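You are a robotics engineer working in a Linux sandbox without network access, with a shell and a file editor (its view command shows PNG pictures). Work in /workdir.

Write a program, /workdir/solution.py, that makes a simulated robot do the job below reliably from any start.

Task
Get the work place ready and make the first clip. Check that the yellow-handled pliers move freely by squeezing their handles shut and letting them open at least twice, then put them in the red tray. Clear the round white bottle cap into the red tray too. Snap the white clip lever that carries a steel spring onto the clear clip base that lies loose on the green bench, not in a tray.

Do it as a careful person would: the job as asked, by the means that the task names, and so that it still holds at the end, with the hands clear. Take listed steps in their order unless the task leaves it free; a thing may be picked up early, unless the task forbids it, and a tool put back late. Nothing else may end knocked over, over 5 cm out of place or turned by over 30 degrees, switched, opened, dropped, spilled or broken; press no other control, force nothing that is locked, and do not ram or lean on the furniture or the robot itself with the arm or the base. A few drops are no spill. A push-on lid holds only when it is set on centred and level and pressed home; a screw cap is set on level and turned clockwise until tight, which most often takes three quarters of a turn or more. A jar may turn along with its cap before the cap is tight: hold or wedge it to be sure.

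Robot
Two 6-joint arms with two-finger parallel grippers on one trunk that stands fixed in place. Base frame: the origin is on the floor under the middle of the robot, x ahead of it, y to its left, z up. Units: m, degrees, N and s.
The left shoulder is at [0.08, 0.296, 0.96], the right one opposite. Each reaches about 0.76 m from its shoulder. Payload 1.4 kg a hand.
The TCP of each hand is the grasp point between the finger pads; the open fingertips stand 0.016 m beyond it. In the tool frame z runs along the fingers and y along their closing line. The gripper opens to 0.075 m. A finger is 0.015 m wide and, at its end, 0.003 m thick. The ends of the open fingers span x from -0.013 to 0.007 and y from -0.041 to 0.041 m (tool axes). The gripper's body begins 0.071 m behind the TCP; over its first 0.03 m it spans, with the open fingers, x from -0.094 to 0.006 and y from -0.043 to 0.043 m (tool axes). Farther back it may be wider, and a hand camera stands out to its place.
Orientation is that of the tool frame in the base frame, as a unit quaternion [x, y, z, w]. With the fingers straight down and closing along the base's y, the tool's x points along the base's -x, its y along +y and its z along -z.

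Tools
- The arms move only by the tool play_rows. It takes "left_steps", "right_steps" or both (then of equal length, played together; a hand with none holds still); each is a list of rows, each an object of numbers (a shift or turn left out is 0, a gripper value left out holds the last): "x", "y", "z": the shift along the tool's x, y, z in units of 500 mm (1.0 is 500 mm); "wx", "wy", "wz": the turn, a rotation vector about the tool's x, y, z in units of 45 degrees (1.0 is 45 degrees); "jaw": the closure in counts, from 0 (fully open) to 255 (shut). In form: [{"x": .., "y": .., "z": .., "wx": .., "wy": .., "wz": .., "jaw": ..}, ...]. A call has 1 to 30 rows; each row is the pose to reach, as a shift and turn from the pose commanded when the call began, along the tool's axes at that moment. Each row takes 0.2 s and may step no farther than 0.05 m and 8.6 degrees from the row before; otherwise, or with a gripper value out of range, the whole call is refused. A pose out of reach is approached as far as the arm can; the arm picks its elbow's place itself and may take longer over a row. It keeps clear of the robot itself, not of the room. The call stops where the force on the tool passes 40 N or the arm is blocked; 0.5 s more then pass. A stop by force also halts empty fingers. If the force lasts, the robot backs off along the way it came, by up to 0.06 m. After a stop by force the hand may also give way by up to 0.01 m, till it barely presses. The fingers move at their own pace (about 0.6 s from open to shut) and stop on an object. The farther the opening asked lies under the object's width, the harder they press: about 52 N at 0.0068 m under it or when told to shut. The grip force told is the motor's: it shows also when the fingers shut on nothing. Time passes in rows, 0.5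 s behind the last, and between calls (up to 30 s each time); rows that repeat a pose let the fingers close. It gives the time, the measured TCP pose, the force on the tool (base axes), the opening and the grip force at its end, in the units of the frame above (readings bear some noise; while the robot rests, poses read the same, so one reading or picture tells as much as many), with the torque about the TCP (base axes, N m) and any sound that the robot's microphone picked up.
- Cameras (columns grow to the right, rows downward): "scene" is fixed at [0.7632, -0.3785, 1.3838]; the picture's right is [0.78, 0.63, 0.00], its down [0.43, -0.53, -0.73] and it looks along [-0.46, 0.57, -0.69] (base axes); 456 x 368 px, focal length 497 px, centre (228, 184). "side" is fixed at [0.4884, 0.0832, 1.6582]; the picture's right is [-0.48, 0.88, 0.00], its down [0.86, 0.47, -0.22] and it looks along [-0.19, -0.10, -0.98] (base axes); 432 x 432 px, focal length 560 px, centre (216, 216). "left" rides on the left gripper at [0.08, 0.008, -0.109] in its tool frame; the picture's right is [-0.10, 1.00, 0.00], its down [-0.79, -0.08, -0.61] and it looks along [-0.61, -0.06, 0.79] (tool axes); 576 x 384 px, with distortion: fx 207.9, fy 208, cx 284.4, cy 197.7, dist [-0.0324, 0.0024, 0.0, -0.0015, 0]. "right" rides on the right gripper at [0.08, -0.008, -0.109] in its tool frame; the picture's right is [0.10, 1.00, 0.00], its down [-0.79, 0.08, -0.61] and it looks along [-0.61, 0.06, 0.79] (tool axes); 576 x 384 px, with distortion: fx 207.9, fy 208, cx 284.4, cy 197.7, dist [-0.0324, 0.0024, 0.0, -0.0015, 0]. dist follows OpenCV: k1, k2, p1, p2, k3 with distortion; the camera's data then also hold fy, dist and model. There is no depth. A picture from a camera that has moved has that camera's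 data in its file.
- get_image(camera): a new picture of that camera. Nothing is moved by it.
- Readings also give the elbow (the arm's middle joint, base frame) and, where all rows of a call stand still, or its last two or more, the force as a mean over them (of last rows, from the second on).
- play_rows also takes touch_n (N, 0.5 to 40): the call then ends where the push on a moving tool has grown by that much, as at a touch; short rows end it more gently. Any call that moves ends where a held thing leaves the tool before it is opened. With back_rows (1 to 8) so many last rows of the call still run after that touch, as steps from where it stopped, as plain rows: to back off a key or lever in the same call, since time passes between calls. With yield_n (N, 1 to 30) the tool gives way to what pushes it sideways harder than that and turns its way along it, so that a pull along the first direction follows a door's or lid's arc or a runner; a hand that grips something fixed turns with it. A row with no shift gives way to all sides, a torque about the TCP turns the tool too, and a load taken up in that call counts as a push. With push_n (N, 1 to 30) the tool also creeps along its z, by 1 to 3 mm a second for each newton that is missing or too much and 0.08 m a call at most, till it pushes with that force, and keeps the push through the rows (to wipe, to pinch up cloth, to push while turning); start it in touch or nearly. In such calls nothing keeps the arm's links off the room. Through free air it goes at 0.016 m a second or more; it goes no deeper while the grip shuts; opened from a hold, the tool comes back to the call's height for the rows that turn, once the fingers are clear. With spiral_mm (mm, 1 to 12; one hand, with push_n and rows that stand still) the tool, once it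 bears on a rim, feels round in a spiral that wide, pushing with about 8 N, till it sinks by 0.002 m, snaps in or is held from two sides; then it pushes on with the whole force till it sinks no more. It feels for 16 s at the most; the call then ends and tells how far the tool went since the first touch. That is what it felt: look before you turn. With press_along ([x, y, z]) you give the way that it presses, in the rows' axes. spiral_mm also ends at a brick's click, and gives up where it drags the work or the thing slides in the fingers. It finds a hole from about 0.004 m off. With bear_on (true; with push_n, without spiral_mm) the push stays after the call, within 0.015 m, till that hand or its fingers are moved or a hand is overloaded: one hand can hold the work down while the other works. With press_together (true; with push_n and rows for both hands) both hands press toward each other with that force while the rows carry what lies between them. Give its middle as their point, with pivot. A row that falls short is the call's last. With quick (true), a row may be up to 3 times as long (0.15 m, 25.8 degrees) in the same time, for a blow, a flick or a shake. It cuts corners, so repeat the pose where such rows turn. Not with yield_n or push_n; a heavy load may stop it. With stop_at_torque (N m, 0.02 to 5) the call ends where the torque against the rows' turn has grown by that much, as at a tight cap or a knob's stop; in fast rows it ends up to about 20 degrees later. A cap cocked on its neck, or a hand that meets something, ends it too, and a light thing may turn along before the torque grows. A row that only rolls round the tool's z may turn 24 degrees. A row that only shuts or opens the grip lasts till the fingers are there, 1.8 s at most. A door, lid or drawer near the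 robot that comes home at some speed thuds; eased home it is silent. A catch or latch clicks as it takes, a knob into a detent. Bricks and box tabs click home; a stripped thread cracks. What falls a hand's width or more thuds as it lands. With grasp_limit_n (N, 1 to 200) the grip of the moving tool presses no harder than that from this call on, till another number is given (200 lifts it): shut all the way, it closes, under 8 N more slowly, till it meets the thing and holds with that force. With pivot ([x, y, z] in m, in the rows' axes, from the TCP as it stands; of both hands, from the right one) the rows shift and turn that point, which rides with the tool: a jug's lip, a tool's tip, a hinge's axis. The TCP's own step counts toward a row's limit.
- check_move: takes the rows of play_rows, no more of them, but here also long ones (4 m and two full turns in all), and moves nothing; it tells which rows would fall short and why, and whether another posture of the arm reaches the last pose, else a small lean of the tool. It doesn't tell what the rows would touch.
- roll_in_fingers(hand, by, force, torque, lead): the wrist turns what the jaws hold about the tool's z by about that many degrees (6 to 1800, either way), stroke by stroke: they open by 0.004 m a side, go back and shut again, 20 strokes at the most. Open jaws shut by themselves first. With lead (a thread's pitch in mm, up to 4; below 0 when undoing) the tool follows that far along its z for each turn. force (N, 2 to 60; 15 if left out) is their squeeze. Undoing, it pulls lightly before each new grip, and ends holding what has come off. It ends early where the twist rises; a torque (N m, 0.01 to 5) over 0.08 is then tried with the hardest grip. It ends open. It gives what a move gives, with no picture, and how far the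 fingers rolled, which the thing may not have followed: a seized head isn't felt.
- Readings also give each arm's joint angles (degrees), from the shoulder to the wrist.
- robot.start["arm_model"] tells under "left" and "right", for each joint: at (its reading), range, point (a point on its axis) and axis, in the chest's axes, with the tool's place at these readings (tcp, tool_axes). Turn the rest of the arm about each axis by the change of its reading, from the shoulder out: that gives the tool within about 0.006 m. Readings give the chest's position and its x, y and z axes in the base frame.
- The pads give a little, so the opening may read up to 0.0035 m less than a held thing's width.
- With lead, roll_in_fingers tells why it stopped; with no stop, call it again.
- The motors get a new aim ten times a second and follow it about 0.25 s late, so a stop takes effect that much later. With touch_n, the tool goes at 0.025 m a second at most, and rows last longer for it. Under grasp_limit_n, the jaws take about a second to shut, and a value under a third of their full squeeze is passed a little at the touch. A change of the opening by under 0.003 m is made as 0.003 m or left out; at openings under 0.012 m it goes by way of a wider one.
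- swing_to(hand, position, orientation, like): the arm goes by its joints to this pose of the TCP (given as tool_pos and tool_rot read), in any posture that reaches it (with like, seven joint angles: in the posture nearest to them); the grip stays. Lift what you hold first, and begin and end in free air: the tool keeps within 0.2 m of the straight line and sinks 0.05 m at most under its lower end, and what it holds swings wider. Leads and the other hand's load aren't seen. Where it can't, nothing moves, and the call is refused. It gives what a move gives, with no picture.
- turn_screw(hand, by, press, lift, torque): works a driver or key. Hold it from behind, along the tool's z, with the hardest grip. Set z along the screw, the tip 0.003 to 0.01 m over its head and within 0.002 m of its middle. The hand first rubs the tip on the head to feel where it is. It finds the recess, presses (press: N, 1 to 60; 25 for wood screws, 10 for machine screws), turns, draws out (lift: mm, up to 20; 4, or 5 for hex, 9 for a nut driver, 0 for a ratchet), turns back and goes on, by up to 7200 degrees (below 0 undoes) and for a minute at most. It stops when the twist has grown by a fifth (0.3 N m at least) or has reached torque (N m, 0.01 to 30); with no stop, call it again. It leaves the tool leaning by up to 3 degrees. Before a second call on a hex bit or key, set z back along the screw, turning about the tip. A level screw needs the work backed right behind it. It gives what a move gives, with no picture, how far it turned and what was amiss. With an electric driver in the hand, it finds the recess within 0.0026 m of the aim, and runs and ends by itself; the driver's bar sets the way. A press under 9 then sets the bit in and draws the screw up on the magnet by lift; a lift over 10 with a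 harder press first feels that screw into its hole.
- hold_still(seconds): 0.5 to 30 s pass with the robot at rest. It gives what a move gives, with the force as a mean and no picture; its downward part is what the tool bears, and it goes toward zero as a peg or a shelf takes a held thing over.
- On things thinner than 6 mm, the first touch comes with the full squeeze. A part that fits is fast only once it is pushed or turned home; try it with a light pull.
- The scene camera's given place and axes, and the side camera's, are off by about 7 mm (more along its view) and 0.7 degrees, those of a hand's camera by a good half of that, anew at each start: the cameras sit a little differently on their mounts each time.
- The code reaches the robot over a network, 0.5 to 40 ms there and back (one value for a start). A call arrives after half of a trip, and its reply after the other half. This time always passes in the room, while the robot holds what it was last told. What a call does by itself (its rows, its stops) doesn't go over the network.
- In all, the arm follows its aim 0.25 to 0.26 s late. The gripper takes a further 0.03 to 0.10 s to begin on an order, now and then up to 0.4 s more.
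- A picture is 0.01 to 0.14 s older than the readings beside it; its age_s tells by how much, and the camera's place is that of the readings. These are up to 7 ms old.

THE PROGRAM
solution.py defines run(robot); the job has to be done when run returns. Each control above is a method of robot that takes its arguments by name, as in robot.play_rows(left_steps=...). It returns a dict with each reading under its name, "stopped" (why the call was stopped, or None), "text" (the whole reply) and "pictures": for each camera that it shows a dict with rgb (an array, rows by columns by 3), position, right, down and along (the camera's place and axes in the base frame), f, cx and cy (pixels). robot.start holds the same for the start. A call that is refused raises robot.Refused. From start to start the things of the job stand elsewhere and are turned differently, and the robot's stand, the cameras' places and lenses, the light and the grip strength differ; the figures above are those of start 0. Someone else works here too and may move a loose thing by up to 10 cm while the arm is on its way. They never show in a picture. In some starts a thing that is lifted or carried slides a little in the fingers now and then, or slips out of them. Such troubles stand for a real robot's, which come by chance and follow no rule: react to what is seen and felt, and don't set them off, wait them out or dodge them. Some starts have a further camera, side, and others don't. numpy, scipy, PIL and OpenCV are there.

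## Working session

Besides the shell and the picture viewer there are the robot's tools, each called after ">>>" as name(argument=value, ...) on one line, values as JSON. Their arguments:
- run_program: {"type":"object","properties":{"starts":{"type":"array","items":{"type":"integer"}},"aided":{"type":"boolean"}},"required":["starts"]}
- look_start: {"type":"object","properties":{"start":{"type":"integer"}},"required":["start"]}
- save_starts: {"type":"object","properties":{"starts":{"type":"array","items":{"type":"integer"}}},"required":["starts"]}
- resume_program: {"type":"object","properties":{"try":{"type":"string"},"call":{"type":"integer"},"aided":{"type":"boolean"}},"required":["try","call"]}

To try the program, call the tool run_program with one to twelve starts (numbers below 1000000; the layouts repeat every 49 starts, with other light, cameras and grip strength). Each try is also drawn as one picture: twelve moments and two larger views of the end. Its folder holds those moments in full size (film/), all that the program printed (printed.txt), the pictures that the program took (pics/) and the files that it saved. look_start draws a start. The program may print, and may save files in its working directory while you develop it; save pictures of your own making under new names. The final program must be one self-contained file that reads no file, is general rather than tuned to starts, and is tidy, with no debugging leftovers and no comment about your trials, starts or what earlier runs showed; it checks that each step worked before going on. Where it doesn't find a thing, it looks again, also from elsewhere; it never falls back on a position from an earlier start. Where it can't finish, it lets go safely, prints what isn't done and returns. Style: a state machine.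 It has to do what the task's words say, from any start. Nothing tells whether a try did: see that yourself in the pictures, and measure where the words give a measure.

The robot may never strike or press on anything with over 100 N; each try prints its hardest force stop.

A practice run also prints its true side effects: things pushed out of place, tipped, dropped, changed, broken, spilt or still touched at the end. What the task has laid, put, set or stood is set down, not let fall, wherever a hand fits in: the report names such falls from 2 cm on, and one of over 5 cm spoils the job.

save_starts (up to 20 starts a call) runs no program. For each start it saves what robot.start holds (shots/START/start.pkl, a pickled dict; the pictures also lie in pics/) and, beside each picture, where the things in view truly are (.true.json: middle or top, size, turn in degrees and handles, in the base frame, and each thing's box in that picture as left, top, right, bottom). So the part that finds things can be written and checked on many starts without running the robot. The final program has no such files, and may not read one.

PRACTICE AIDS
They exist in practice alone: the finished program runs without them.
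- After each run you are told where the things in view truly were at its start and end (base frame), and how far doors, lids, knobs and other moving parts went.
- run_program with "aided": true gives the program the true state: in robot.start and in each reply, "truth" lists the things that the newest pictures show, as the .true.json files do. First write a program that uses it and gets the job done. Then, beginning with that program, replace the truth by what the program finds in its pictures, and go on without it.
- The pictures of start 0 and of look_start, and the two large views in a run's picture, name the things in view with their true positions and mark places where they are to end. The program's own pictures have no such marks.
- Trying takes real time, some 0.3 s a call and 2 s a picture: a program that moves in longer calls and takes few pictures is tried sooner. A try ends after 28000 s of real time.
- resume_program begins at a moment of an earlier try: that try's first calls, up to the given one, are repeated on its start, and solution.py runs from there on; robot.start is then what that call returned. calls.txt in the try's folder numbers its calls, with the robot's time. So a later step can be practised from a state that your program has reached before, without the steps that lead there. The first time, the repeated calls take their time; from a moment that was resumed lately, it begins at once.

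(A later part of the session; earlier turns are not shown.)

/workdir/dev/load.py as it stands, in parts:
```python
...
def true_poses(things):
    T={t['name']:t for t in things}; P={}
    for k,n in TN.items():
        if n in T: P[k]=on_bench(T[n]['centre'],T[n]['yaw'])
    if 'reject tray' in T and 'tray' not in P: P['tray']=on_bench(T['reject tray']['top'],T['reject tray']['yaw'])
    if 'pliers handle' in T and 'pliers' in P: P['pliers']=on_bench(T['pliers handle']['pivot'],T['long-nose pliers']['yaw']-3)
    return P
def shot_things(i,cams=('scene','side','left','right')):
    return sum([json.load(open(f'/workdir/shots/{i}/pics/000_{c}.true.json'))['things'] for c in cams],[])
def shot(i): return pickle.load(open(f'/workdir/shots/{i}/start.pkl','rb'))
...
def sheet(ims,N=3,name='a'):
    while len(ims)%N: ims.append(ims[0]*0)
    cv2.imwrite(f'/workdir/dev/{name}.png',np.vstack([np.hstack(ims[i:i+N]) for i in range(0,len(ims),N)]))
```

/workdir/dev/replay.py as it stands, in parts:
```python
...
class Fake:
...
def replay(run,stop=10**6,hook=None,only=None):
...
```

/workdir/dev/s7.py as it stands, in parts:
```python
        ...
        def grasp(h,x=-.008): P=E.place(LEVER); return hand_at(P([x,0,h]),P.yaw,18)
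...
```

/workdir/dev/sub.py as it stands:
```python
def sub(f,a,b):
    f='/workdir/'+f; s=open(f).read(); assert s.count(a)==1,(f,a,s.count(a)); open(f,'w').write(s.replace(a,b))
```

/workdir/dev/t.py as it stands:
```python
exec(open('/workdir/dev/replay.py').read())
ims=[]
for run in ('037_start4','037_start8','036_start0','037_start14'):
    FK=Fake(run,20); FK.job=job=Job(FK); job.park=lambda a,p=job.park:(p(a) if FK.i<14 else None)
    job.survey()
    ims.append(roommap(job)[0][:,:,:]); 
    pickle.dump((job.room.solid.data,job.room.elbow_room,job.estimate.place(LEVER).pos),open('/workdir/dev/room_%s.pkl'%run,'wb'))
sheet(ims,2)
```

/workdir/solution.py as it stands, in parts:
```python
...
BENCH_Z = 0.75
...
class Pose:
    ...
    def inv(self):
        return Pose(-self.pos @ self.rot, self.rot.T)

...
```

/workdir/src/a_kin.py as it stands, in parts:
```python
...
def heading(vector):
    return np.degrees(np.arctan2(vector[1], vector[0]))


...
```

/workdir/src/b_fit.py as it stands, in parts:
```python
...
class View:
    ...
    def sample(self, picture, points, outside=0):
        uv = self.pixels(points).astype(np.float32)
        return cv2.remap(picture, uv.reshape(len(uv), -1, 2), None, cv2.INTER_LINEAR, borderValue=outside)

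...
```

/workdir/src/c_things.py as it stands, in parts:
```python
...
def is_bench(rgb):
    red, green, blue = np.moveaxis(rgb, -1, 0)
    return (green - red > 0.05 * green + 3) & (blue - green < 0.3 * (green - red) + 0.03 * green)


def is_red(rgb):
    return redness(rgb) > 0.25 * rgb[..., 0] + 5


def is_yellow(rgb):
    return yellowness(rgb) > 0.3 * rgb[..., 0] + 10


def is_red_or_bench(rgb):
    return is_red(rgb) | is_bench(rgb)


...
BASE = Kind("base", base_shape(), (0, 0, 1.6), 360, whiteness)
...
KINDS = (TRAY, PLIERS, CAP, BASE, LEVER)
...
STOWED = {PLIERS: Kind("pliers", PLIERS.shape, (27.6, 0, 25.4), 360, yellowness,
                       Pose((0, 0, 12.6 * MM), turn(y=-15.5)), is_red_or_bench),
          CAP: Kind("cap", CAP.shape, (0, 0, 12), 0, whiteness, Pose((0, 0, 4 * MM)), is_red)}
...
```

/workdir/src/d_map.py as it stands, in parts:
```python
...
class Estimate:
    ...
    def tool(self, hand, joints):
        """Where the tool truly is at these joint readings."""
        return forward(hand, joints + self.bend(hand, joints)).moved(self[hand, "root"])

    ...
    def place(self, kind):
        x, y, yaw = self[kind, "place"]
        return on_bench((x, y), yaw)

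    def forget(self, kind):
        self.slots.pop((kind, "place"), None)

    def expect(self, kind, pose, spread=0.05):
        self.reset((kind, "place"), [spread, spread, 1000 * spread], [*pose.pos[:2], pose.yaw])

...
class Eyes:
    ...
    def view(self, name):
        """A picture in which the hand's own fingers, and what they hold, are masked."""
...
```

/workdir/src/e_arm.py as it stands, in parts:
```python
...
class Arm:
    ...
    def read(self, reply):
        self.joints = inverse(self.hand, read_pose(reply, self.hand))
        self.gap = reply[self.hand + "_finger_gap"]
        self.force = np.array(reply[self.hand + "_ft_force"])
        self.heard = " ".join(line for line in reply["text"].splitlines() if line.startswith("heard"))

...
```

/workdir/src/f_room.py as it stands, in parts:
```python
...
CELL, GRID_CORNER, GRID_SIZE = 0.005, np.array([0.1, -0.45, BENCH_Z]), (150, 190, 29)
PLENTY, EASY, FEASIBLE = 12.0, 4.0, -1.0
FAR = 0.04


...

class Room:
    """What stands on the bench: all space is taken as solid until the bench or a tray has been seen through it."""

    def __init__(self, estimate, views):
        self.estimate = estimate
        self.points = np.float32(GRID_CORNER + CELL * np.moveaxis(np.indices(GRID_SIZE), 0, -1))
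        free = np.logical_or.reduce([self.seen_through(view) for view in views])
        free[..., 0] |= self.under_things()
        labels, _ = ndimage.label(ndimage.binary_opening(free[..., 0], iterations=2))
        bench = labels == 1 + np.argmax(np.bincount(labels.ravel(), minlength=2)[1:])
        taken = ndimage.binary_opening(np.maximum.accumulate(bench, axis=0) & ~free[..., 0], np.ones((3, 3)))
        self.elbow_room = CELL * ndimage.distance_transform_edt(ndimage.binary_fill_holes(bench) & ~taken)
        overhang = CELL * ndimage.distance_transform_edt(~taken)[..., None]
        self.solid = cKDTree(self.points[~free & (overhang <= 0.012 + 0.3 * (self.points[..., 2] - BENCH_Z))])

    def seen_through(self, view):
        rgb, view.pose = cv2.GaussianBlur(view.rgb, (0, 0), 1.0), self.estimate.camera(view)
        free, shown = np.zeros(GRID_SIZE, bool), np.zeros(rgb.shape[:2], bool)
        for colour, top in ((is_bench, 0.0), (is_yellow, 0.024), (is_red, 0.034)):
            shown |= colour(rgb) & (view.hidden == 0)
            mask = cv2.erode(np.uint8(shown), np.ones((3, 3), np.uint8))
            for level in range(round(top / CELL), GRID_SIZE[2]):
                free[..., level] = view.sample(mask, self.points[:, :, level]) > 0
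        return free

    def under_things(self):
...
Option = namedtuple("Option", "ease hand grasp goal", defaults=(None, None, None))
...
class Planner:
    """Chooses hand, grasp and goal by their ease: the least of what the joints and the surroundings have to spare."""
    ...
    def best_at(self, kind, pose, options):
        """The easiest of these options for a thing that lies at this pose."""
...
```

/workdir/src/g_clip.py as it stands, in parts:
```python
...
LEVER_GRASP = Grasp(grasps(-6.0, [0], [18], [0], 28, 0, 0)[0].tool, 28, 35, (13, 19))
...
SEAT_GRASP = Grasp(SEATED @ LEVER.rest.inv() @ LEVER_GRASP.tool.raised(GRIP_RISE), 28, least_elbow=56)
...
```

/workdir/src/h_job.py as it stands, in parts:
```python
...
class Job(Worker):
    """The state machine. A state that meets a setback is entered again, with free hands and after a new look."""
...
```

View /workdir/dev/a.png

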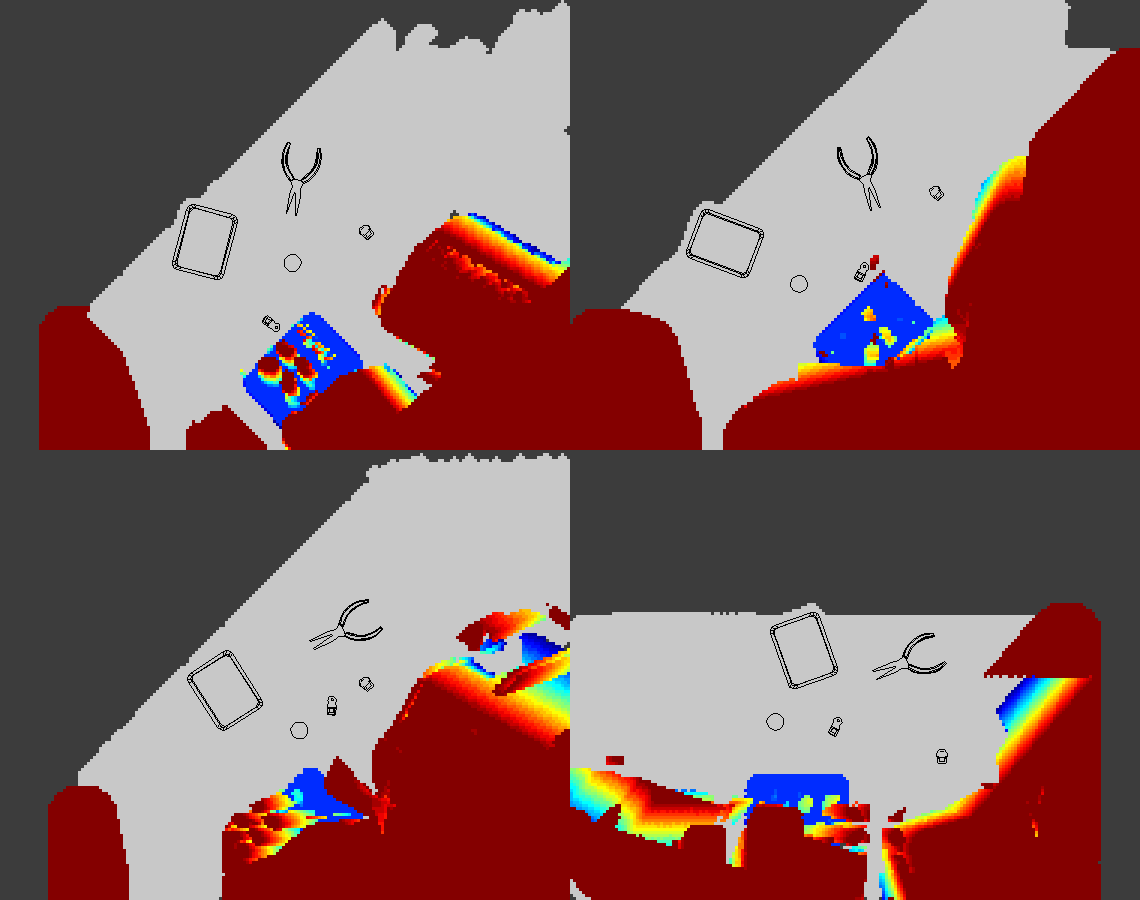

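```bash
cd /workdir; cat > dev/t2.py <<'E'
exec(open('/workdir/dev/sub.py').read())
sub('src/f_room.py','''        self.solid = cKDTree(self.points[~free & (overhang <= 0.012 + 0.3 * (self.points[..., 2] - BENCH_Z))])
''','''        labels, _ = ndimage.label(~free & (overhang <= 0.012 + 0.3 * (self.points[..., 2] - BENCH_Z)))
        self.solid = cKDTree(self.points[np.isin(labels, labels[..., 0]) & (labels > 0)])
''')
sub('src/f_room.py','''        free, shown = np.zeros(GRID_SIZE, bool), np.zeros(rgb.shape[:2], bool)
        for colour, top in ((is_bench, 0.0), (is_yellow, 0.024), (is_red, 0.034)):
            shown |= colour(rgb) & (view.hidden == 0)
            mask = cv2.erode(np.uint8(shown), np.ones((3, 3), np.uint8))
            for level in range(round(top / CELL), GRID_SIZE[2]):
                free[..., level] = view.sample(mask, self.points[:, :, level]) > 0
        return free
''','''        trays = ndimage.binary_fill_holes(ndimage.binary_dilation(is_yellow(rgb) | is_red(rgb), iterations=2))
        bench, low = (np.uint8(ndimage.binary_erosion(seen & (view.hidden == 0), np.ones((3, 3))))
                      for seen in (is_bench(rgb), is_bench(rgb) | trays))
        return np.dstack([view.sample(low if CELL * level > TRAY_HEIGHT else bench, self.points[:, :, level]) > 0
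                          for level in range(GRID_SIZE[2])])
''')
sub('src/f_room.py','FAR = 0.04\n','FAR, TRAY_HEIGHT = 0.04, 0.028\n')
E
python3 dev/t2.py; python3 dev/t.py
cat > dev/plan2.py <<'E'
exec(open('/workdir/dev/load.py').read())
exec(open('/workdir/dev/dbg.py').read().split('def _err')[0].split("def _tp")[0]+"""
def _opt(o):
    if not o.hand: return 'none'
    r=o.grasp.tool.rot; return '%s %.1f f%.0f l%.0f b%.0f'%(o.hand[0],o.ease,heading(r[:,0]),np.degrees(np.arcsin(-r[2,0])),np.degrees(np.arcsin(r[2,1])))
""")
class R:
    class Refused(Exception): pass
def setup(i):
    rb=R(); rb.start=shot(i); job=Job(rb); E=job.estimate
    P=true_poses(shot_things(i))
    for k in KINDS: E.expect(k,P[k.name])
    solid,er,lev=pickle.load(open('/workdir/dev/room_%s.pkl'%('037_start14' if i in(14,44) else '037_start8'),'rb'))
    d=(P['lever'].pos-lev); room=Room.__new__(Room); room.estimate=E
    room.points=np.float32(GRID_CORNER + CELL * np.moveaxis(np.indices(GRID_SIZE), 0, -1))
    room.solid=cKDTree(solid+d); room.elbow_room=ndimage.shift(er,np.round(d[:2]/CELL),order=0)
    job.room=room; job.planner=Planner(E,room); return job
class Done(Exception): pass
def evaluate(i):
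    job=setup(i); E=job.estimate; out=[]
    class A: load=None
    def take(kind,o,**k):
        out.append('%s[%s]'%(kind.name[:3],_opt(o))); E.forget(kind); a=job.arms[o.hand]; a.o=o
        if o.grasp is LEVER_GRASP or getattr(o.grasp,'seat',0):
            out.append('seat[%s]'%_opt(job.planner.best_at(BASE,E.place(BASE),[Option(PLENTY,o.hand,SEAT_GRASP)]))); raise Done
        return a
    def reach(kind,o,**k): out.append('sq[%s]'%_opt(o)); raise Done
    def set_down(arm,goal,opening,form,landmark=None):
        p=E.place(landmark)@goal if landmark else goal
        if form in STOWED.values(): out.append('>tray')
        else: out.append('>%d,%d'%tuple(p.pos[:2]*1000))
        E.expect(form,p@form.rest.inv() if form in STOWED.values() else p)
    job.take,job.reach,job.set_down=take,reach,set_down; job.confirm=lambda *a:None
    for st in ('check_pliers','stow_pliers','stow_cap','make_clip'):
        try: getattr(job,st)()
        except Done: pass
        except Setback as e: out.append('FAIL(%s)'%e)
    return job,out
if __name__=='__main__':
    for i in (map(int,sys.argv[1:]) if sys.argv[1:] else range(49)):
        t=time.time(); print(i,' '.join(evaluate(i)[1]),'%.0fs'%(time.time()-t),flush=True)
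E
python3 dev/plan2.py
```

```text
0 sq[l 11.8 f0 l10 b0] pli[r 7.8 f180 l20 b-8] >tray cap[l 2.2 f0 l28 b0] >tray lev[l 10.2 f0 l30 b0] >474,150 bas[l 11.0 f0 l20 b0] >449,100 lev[l 12.0 f0 l18 b0] seat[l 12.0 f0 l5 b0] 7s
1 sq[l 11.8 f0 l10 b0] pli[r 10.2 f0 l30 b0] >tray cap[r 3.4 f-120 l28 b0] >tray lev[l 10.2 f0 l30 b0] >449,200 bas[l 8.6 f0 l10 b-8] >474,125 lev[l 12.0 f0 l18 b0] seat[l 12.0 f0 l5 b0] 9s
2 sq[l 11.8 f180 l10 b0] pli[r 11.8 f180 l10 b0] >tray cap[r 3.7 f-30 l28 b0] >tray lev[l 10.2 f0 l30 b0] >449,125 bas[l 11.0 f0 l20 b0] >400,0 lev[l 12.0 f0 l18 b0] seat[l 12.0 f0 l5 b0] 8s
3 sq[l 11.8 f0 l10 b0] pli[r 9.6 f0 l38 b0] >tray cap[r 3.3 f-120 l28 b0] >tray lev[l 10.2 f0 l30 b0] >425,150 lev[l 12.0 f0 l18 b0] seat[l 9.0 f0 l5 b0] 7s
4 sq[l 11.8 f0 l10 b0] pli[r 10.2 f0 l30 b0] >tray cap[r 2.3 f-60 l28 b0] >tray lev[l 10.2 f0 l30 b0] >474,150 FAIL(the base cannot be reached) 7s
5 sq[r 11.8 f0 l10 b0] pli[r 10.6 f180 l10 b0] >tray cap[r 0.4 f-30 l38 b0] >tray lev[l 10.2 f0 l30 b0] >449,125 bas[l 10.6 f0 l-10 b0] >375,150 lev[l 12.0 f0 l18 b0] seat[l 12.0 f0 l5 b0] 6s
6 sq[r 11.8 f0 l10 b0] pli[r 9.6 f0 l38 b0] >tray cap[r 1.8 f-90 l28 b0] >tray lev[l 10.2 f0 l30 b0] >425,75 bas[r 10.2 f180 l30 b0] >400,25 lev[l 12.0 f0 l18 b0] seat[l 12.0 f0 l5 b0] 7s
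7 sq[l 11.8 f180 l10 b0] pli[r 11.8 f180 l10 b0] >tray cap[l 4.0 f-150 l38 b0] >550,25 cap[r 4.5 f-60 l28 b0] >tray lev[l 10.2 f0 l30 b0] >474,150 lev[l 12.0 f0 l18 b0] seat[l 6.1 f0 l5 b0] 5s
8 sq[l 11.8 f0 l10 b0] pli[r 11.8 f0 l10 b0] >tray cap[r 3.3 f-90 l28 b0] >tray lev[l 10.2 f0 l30 b0] >425,150 FAIL(the base cannot be reached) 7s
9 sq[l 11.8 f0 l10 b0] pli[r 11.8 f180 l10 b0] >tray FAIL(the cap cannot be reached) lev[l 10.2 f0 l30 b0] >449,125 bas[r 10.2 f0 l30 b0] >425,50 lev[l 12.0 f0 l18 b0] seat[l 12.0 f0 l5 b0] 7s
10 sq[l 11.8 f0 l10 b0] pli[r 11.8 f180 l10 b0] >tray cap[r 4.3 f-60 l38 b0] >600,-75 cap[r 4.5 f-90 l28 b0] >tray lev[l 10.2 f0 l30 b0] >449,125 bas[l 11.0 f180 l20 b0] >425,50 lev[l 12.0 f0 l18 b0] seat[l 12.0 f0 l5 b0] 7s
11 sq[l 11.8 f180 l10 b0] pli[r 11.8 f180 l10 b0] >tray cap[r 3.8 f150 l15 b0] >tray lev[l 10.2 f0 l30 b0] >449,50 lev[l 12.0 f0 l18 b0] seat[l 11.4 f0 l5 b0] 6s
12 pli[r 11.6 f0 l10 b0] >390,-25 sq[l 11.8 f0 l10 b0] pli[r 11.8 f180 l10 b0] >tray cap[r 4.1 f150 l-0 b0] >tray lev[l 10.2 f0 l30 b0] >425,75 bas[l 11.5 f0 l10 b0] >400,25 lev[l 12.0 f0 l18 b0] seat[l 12.0 f0 l5 b0] 9s
13 sq[l 11.0 f180 l20 b0] pli[r 9.6 f0 l38 b0] >tray cap[l 4.6 f120 l38 b0] >550,25 cap[r 4.9 f-150 l28 b0] >tray lev[l 10.2 f0 l30 b0] >500,125 bas[l 2.2 f180 l10 b-8] >449,100 lev[l 12.0 f0 l18 b0] seat[l 12.0 f0 l5 b0] 10s
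14 sq[l 11.8 f0 l10 b0] pli[l 8.6 f0 l10 b8] >tray cap[r 3.9 f-150 l28 b0] >tray lev[l 10.2 f0 l30 b0] >550,174 bas[l 9.6 f0 l38 b0] >425,50 lev[l 12.0 f0 l18 b0] seat[l 12.0 f0 l5 b0] 16s
15 sq[l 11.8 f180 l10 b0] pli[r 11.8 f0 l10 b0] >tray cap[r 4.7 f120 l28 b0] >tray lev[l 10.2 f0 l30 b0] >425,75 bas[r 10.3 f0 l20 b0] >400,0 lev[l 12.0 f0 l18 b0] seat[l 12.0 f0 l5 b0] 10s
16 sq[l 11.8 f0 l10 b0] pli[r 6.5 f180 l20 b-8] >tray cap[r -0.4 f180 l38 b0] >tray lev[l 10.2 f0 l30 b0] >524,125 FAIL(the base cannot be reached) 8s
17 sq[l 11.8 f0 l10 b0] pli[r 11.8 f0 l10 b0] >tray cap[r 4.7 f0 l28 b0] >tray lev[l 10.2 f0 l30 b0] >449,75 lev[l 12.0 f0 l18 b0] seat[l 10.9 f0 l5 b0] 7s
18 sq[l 11.8 f0 l10 b0] pli[r 11.8 f180 l10 b0] >tray cap[r 3.7 f0 l28 b0] >tray lev[l 9.5 f0 l38 b0] >425,125 bas[l 9.8 f180 l-20 b0] >349,150 lev[l 12.0 f0 l18 b0] seat[l 12.0 f0 l5 b0] 14s
19 sq[l 11.8 f180 l10 b0] pli[l 5.7 f180 l30 b0] >tray FAIL(the cap cannot be reached) lev[l 10.2 f0 l30 b0] >474,150 bas[l 9.6 f180 l38 b0] >449,100 lev[l 12.0 f0 l18 b0] seat[l 12.0 f0 l5 b0] 8s
20 sq[l 11.8 f180 l10 b0] pli[r 10.2 f0 l30 b0] >tray cap[r 4.5 f30 l28 b0] >tray lev[l 10.2 f0 l30 b0] >449,125 lev[l 12.0 f0 l18 b0] seat[l 5.8 f0 l5 b0] 7s
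21 sq[l 11.8 f0 l10 b0] pli[r 11.8 f180 l10 b0] >tray cap[r 4.9 f90 l28 b0] >tray lev[l 10.2 f0 l30 b0] >449,125 bas[r 10.6 f0 l20 b0] >400,0 lev[l 12.0 f0 l18 b0] seat[l 12.0 f0 l5 b0] 8s
22 sq[r 11.0 f180 l20 b0] pli[r 10.6 f180 l20 b0] >tray cap[r -0.1 f-90 l38 b0] >tray lev[l 10.2 f0 l30 b0] >474,150 lev[l 12.0 f0 l18 b0] seat[l 5.4 f0 l5 b0] 7s
23 sq[r 9.3 f180 l38 b0] pli[r 9.5 f180 l20 b0] >tray cap[r 3.9 f-150 l28 b0] >tray lev[l 10.2 f0 l30 b0] >449,125 bas[l 11.8 f180 l10 b0] >375,100 lev[l 12.0 f0 l18 b0] seat[l 12.0 f0 l5 b0] 11s
24 sq[r 11.8 f0 l10 b0] pli[r 9.3 f0 l38 b0] >tray cap[r 4.5 f0 l28 b0] >tray lev[l 10.2 f0 l30 b0] >500,150 bas[l 11.0 f0 l20 b0] >425,174 lev[l 12.0 f0 l18 b0] seat[l 12.0 f0 l5 b0] 7s
25 sq[l 11.8 f0 l10 b0] pli[r 10.2 f0 l30 b0] >tray cap[l 3.7 f30 l38 b0] >500,0 cap[r 4.7 f90 l28 b0] >tray lev[l 10.2 f0 l30 b0] >449,200 bas[l 10.2 f0 l30 b0] >449,100 lev[l 12.0 f0 l18 b0] seat[l 12.0 f0 l5 b0] 10s
26 sq[r 11.8 f0 l10 b0] pli[r 11.8 f0 l10 b0] >tray cap[r 3.5 f180 l38 b0] >625,-150 cap[r 3.7 f150 l28 b0] >tray lev[l 10.2 f0 l30 b0] >449,50 bas[l 10.2 f180 l30 b0] >400,0 lev[l 12.0 f0 l18 b0] seat[l 12.0 f0 l5 b0] 16s
27 sq[l 11.8 f180 l10 b0] pli[r 10.6 f180 l20 b0] >tray cap[r 1.3 f30 l28 b0] >tray lev[l 10.2 f0 l30 b0] >449,125 bas[l 11.0 f0 l20 b0] >400,150 lev[l 12.0 f0 l18 b0] seat[l 12.0 f0 l5 b0] 11s
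28 sq[r 11.8 f180 l10 b0] pli[r 10.6 f180 l20 b0] >tray cap[r 2.3 f0 l28 b0] >tray lev[l 10.2 f0 l30 b0] >449,100 bas[l 10.2 f0 l30 b0] >400,150 lev[l 12.0 f0 l18 b0] seat[l 12.0 f0 l5 b0] 9s
29 sq[r 11.8 f0 l10 b0] pli[r 5.1 f0 l38 b6] >tray cap[r 4.2 f30 l28 b0] >tray lev[l 10.2 f0 l30 b0] >449,125 bas[l 7.8 f180 l20 b8] >425,50 lev[l 12.0 f0 l18 b0] seat[l 12.0 f0 l5 b0] 6s
30 sq[l 11.8 f0 l10 b0] pli[r 11.8 f180 l10 b0] >tray FAIL(the cap cannot be reached) lev[l 10.2 f0 l30 b0] >449,100 bas[l 8.6 f0 l10 b8] >400,150 lev[l 12.0 f0 l18 b0] seat[l 12.0 f0 l5 b0] 12s
31 sq[l 11.8 f0 l10 b0] pli[r 8.4 f0 l38 b0] >tray FAIL(the cap cannot be reached) lev[l 9.6 f0 l38 b0] >449,150 bas[l 10.2 f0 l30 b0] >425,100 lev[l 12.0 f0 l18 b0] seat[l 12.0 f0 l5 b0] 9s
32 sq[r 11.8 f180 l10 b0] pli[r 11.8 f180 l10 b0] >tray cap[r 3.7 f150 l38 b0] >574,-50 cap[r 4.1 f-120 l28 b0] >tray lev[l 10.2 f0 l30 b0] >474,100 lev[l 12.0 f0 l18 b0] seat[l 9.9 f0 l5 b0] 8s
33 sq[l 11.0 f180 l20 b0] pli[l 10.6 f180 l20 b0] >tray cap[r 2.6 f-120 l28 b0] >tray lev[l 10.2 f0 l30 b0] >449,125 bas[l 10.6 f180 l-10 b0] >375,125 lev[l 12.0 f0 l18 b0] seat[l 12.0 f0 l5 b0] 11s
34 sq[l 11.8 f0 l10 b0] pli[r 11.8 f180 l10 b0] >tray cap[r 4.1 f0 l28 b0] >tray lev[l 10.2 f0 l30 b0] >524,125 bas[r 9.6 f0 l38 b0] >449,100 lev[l 12.0 f0 l18 b0] seat[l 12.0 f0 l5 b0] 9s
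35 pli[l 11.7 f0 l10 b0] >410,0 sq[l 11.8 f0 l10 b0] pli[r 11.8 f180 l10 b0] >tray cap[l 2.3 f-120 l28 b0] >tray lev[l 10.2 f0 l30 b0] >449,200 lev[l 12.0 f0 l18 b0] seat[l 12.0 f0 l5 b0] 13s
36 sq[l 11.8 f0 l10 b0] pli[r 11.8 f180 l10 b0] >tray cap[r 4.7 f-60 l28 b0] >tray lev[l 10.2 f0 l30 b0] >425,150 bas[l 11.7 f180 l10 b0] >425,75 lev[l 12.0 f0 l18 b0] seat[l 12.0 f0 l5 b0] 13s
37 sq[r 11.8 f180 l10 b0] pli[r 11.8 f180 l10 b0] >tray cap[r 4.3 f150 l38 b0] >600,-75 cap[r 4.8 f180 l28 b0] >tray lev[l 10.2 f0 l30 b0] >474,100 bas[l 11.3 f0 l10 b0] >425,50 lev[l 12.0 f0 l18 b0] seat[l 12.0 f0 l5 b0] 12s
38 sq[l 11.8 f180 l10 b0] pli[r 11.8 f180 l10 b0] >tray cap[r 4.1 f120 l-0 b0] >tray lev[l 10.2 f0 l30 b0] >425,150 bas[l 8.2 f0 l38 b0] >425,50 lev[l 12.0 f0 l18 b0] seat[l 12.0 f0 l5 b0] 11s
39 sq[r 11.8 f180 l10 b0] pli[r 11.8 f180 l10 b0] >tray cap[l 3.7 f60 l28 b0] >500,0 cap[r 4.5 f120 l15 b0] >tray lev[l 10.2 f0 l30 b0] >474,75 bas[l 11.4 f180 l-0 b0] >400,75 lev[l 12.0 f0 l18 b0] seat[l 12.0 f0 l5 b0] 12s
40 sq[r 11.8 f0 l10 b0] pli[r 6.4 f0 l38 b-6] >tray cap[r 4.5 f180 l28 b0] >tray lev[l 10.2 f0 l30 b0] >449,50 bas[r 11.0 f180 l10 b0] >400,0 lev[l 12.0 f0 l18 b0] seat[l 12.0 f0 l5 b0] 8s
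41 sq[l 11.8 f0 l10 b0] pli[r 11.0 f0 l20 b0] >tray cap[r 3.4 f0 l28 b0] >tray lev[l 10.2 f0 l30 b0] >449,125 bas[l 11.0 f180 l20 b0] >425,50 lev[l 12.0 f0 l18 b0] seat[l 12.0 f0 l5 b0] 12s
42 sq[l 11.8 f0 l10 b0] pli[l 11.8 f0 l10 b0] >tray cap[r 4.6 f-90 l-0 b0] >tray lev[l 10.2 f0 l30 b0] >425,150 bas[r 10.2 f0 l30 b0] >425,50 lev[l 12.0 f0 l18 b0] seat[l 12.0 f0 l5 b0] 12s
43 sq[r 11.8 f0 l10 b0] pli[r 11.7 f0 l10 b0] >tray cap[r 2.9 f120 l28 b0] >tray lev[l 10.2 f0 l30 b0] >449,50 bas[r 11.0 f180 l20 b0] >400,25 lev[l 12.0 f0 l18 b0] seat[l 12.0 f0 l5 b0] 12s
44 sq[l 11.8 f180 l10 b0] pli[r 11.0 f0 l20 b0] >tray cap[l 3.5 f0 l15 b0] >449,25 cap[r 4.7 f60 l-0 b0] >tray lev[l 10.2 f0 l30 b0] >550,125 bas[r 8.2 f0 l38 b0] >449,100 lev[l 11.7 f0 l18 b0] seat[l 12.0 f0 l5 b0] 14s
45 sq[l 11.8 f0 l10 b0] pli[r 8.6 f0 l10 b-8] >tray FAIL(the cap cannot be reached) lev[l 10.2 f0 l30 b0] >449,125 bas[l 5.9 f0 l-0 b8] >425,75 lev[l 12.0 f0 l18 b0] seat[l 12.0 f0 l5 b0] 11s
46 sq[l 11.8 f180 l10 b0] pli[r 11.8 f0 l10 b0] >tray cap[r 3.9 f-90 l38 b0] >600,-75 cap[r 4.2 f-60 l28 b0] >tray lev[l 10.2 f0 l30 b0] >449,125 bas[l 11.0 f0 l20 b0] >375,125 lev[l 12.0 f0 l18 b0] seat[l 12.0 f0 l5 b0] 16s
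47 sq[l 11.8 f180 l10 b0] pli[r 9.0 f0 l38 b0] >tray cap[r 4.5 f120 l28 b0] >tray lev[l 10.2 f0 l30 b0] >449,125 bas[l 10.9 f0 l20 b0] >425,75 lev[l 12.0 f0 l18 b0] seat[l 12.0 f0 l5 b0] 7s
48 sq[l 11.8 f0 l10 b0] pli[r 11.8 f0 l10 b0] >tray cap[r 3.5 f30 l28 b0] >tray lev[l 10.2 f0 l30 b0] >425,75 bas[r 10.8 f180 l20 b0] >400,0 lev[l 12.0 f0 l18 b0] seat[l 12.0 f0 l5 b0] 16s
```

View /workdir/dev/a.png

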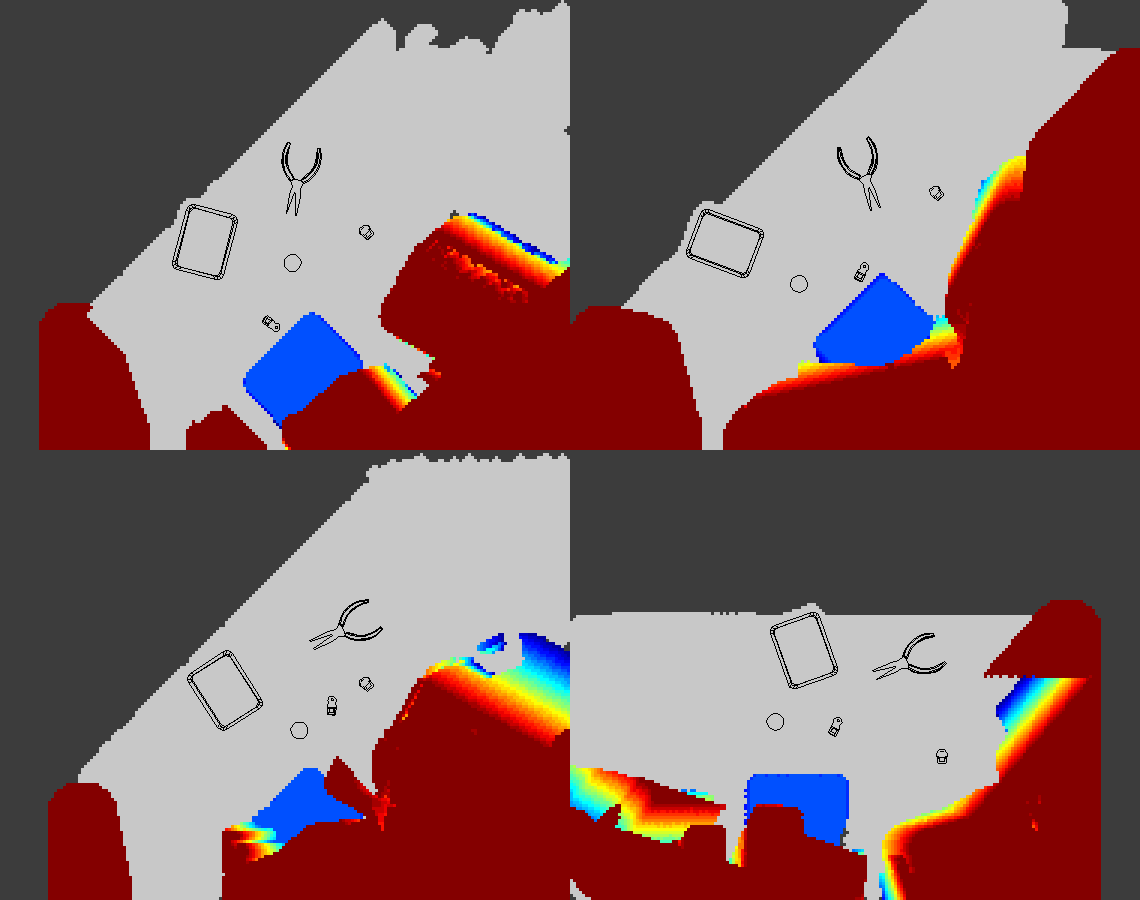

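```bash
cd /workdir; cat > dev/t2.py <<'E'
exec(open('/workdir/dev/sub.py').read())
sub('src/f_room.py','''        trays = ndimage.binary_fill_holes(ndimage.binary_dilation(is_yellow(rgb) | is_red(rgb), iterations=2))
        bench, low = (np.uint8(ndimage.binary_erosion(seen & (view.hidden == 0), np.ones((3, 3))))
                      for seen in (is_bench(rgb), is_bench(rgb) | trays))
        return np.dstack([view.sample(low if CELL * level > TRAY_HEIGHT else bench, self.points[:, :, level]) > 0
                          for level in range(GRID_SIZE[2])])
''','''        free, below = np.zeros(GRID_SIZE, bool), np.zeros(rgb.shape[:2], bool)
        for colour, top in TOPS:
            below |= with_content(colour(rgb)) if top else colour(rgb)
            mask = np.uint8(ndimage.binary_erosion(below & (view.hidden == 0), np.ones((3, 3))))
            for level in range(int(np.ceil(top / CELL)), GRID_SIZE[2]):
                free[..., level] = view.sample(mask, self.points[:, :, level]) > 0
        return free
''')
sub('src/f_room.py','FAR, TRAY_HEIGHT = 0.04, 0.028\n','''FAR = 0.04
TOPS = ((is_bench, 0.0), (is_yellow, 0.019), (is_red, 0.029), (is_blue, 0.103))
''')
sub('src/f_room.py','''class Room:
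    """What stands on the bench: all space is taken as solid until the bench or a tray has been seen through it."""
''','''def with_content(mask):
    """The pixels of trays and baskets, and of what lies in them."""
    count, labels, stats, _ = cv2.connectedComponentsWithStats(cv2.dilate(np.uint8(mask), np.ones((3, 3), np.uint8)))
    filled = np.zeros(mask.shape, np.uint8)
    for label in 1 + np.flatnonzero(stats[1:count, cv2.CC_STAT_AREA] > 200):
        cv2.fillConvexPoly(filled, cv2.convexHull(cv2.findNonZero(np.uint8(labels == label))), 1)
    return filled > 0


class Room:
    """What stands on the bench: space is solid until the bench, or a vessel of known height, has been seen below it."""
''')
sub('src/c_things.py','''def is_red_or_bench(rgb):''','''def is_blue(rgb):
    return (rgb[..., 2] - rgb[..., 0] > 0.55 * rgb[..., 2] + 10) & (rgb[..., 2] > 1.1 * rgb[..., 1])


def is_red_or_bench(rgb):''')
E
python3 dev/t2.py; python3 dev/t.py; cat > dev/t3.py <<'E'
exec(open('/workdir/dev/replay.py').read())
ims=[]
for run in ('037_start8','036_start0'):
    L=Fake(run,0).L
    for i,l in enumerate(L[:17]):
        if l[0]=='get_image':
            rgb=np.float32(l[2]['pictures'][l[1]['camera']]['rgb']); b=cv2.GaussianBlur(rgb,(0,0),1); im=np.uint8(rgb[...,::-1]).copy()
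            for f,c in ((is_yellow,(255,0,255)),(is_red,(255,255,255)),(is_blue,(0,0,255))):
                m=np.uint8(with_content(f(b))); im[m>cv2.erode(m,np.ones((5,5),np.uint8))]=c
            ims.append(cv2.resize(im,(380,260),interpolation=cv2.INTER_AREA))
sheet(ims,4,'b')
E
python3 dev/t3.py
```

```text
(no output)
```

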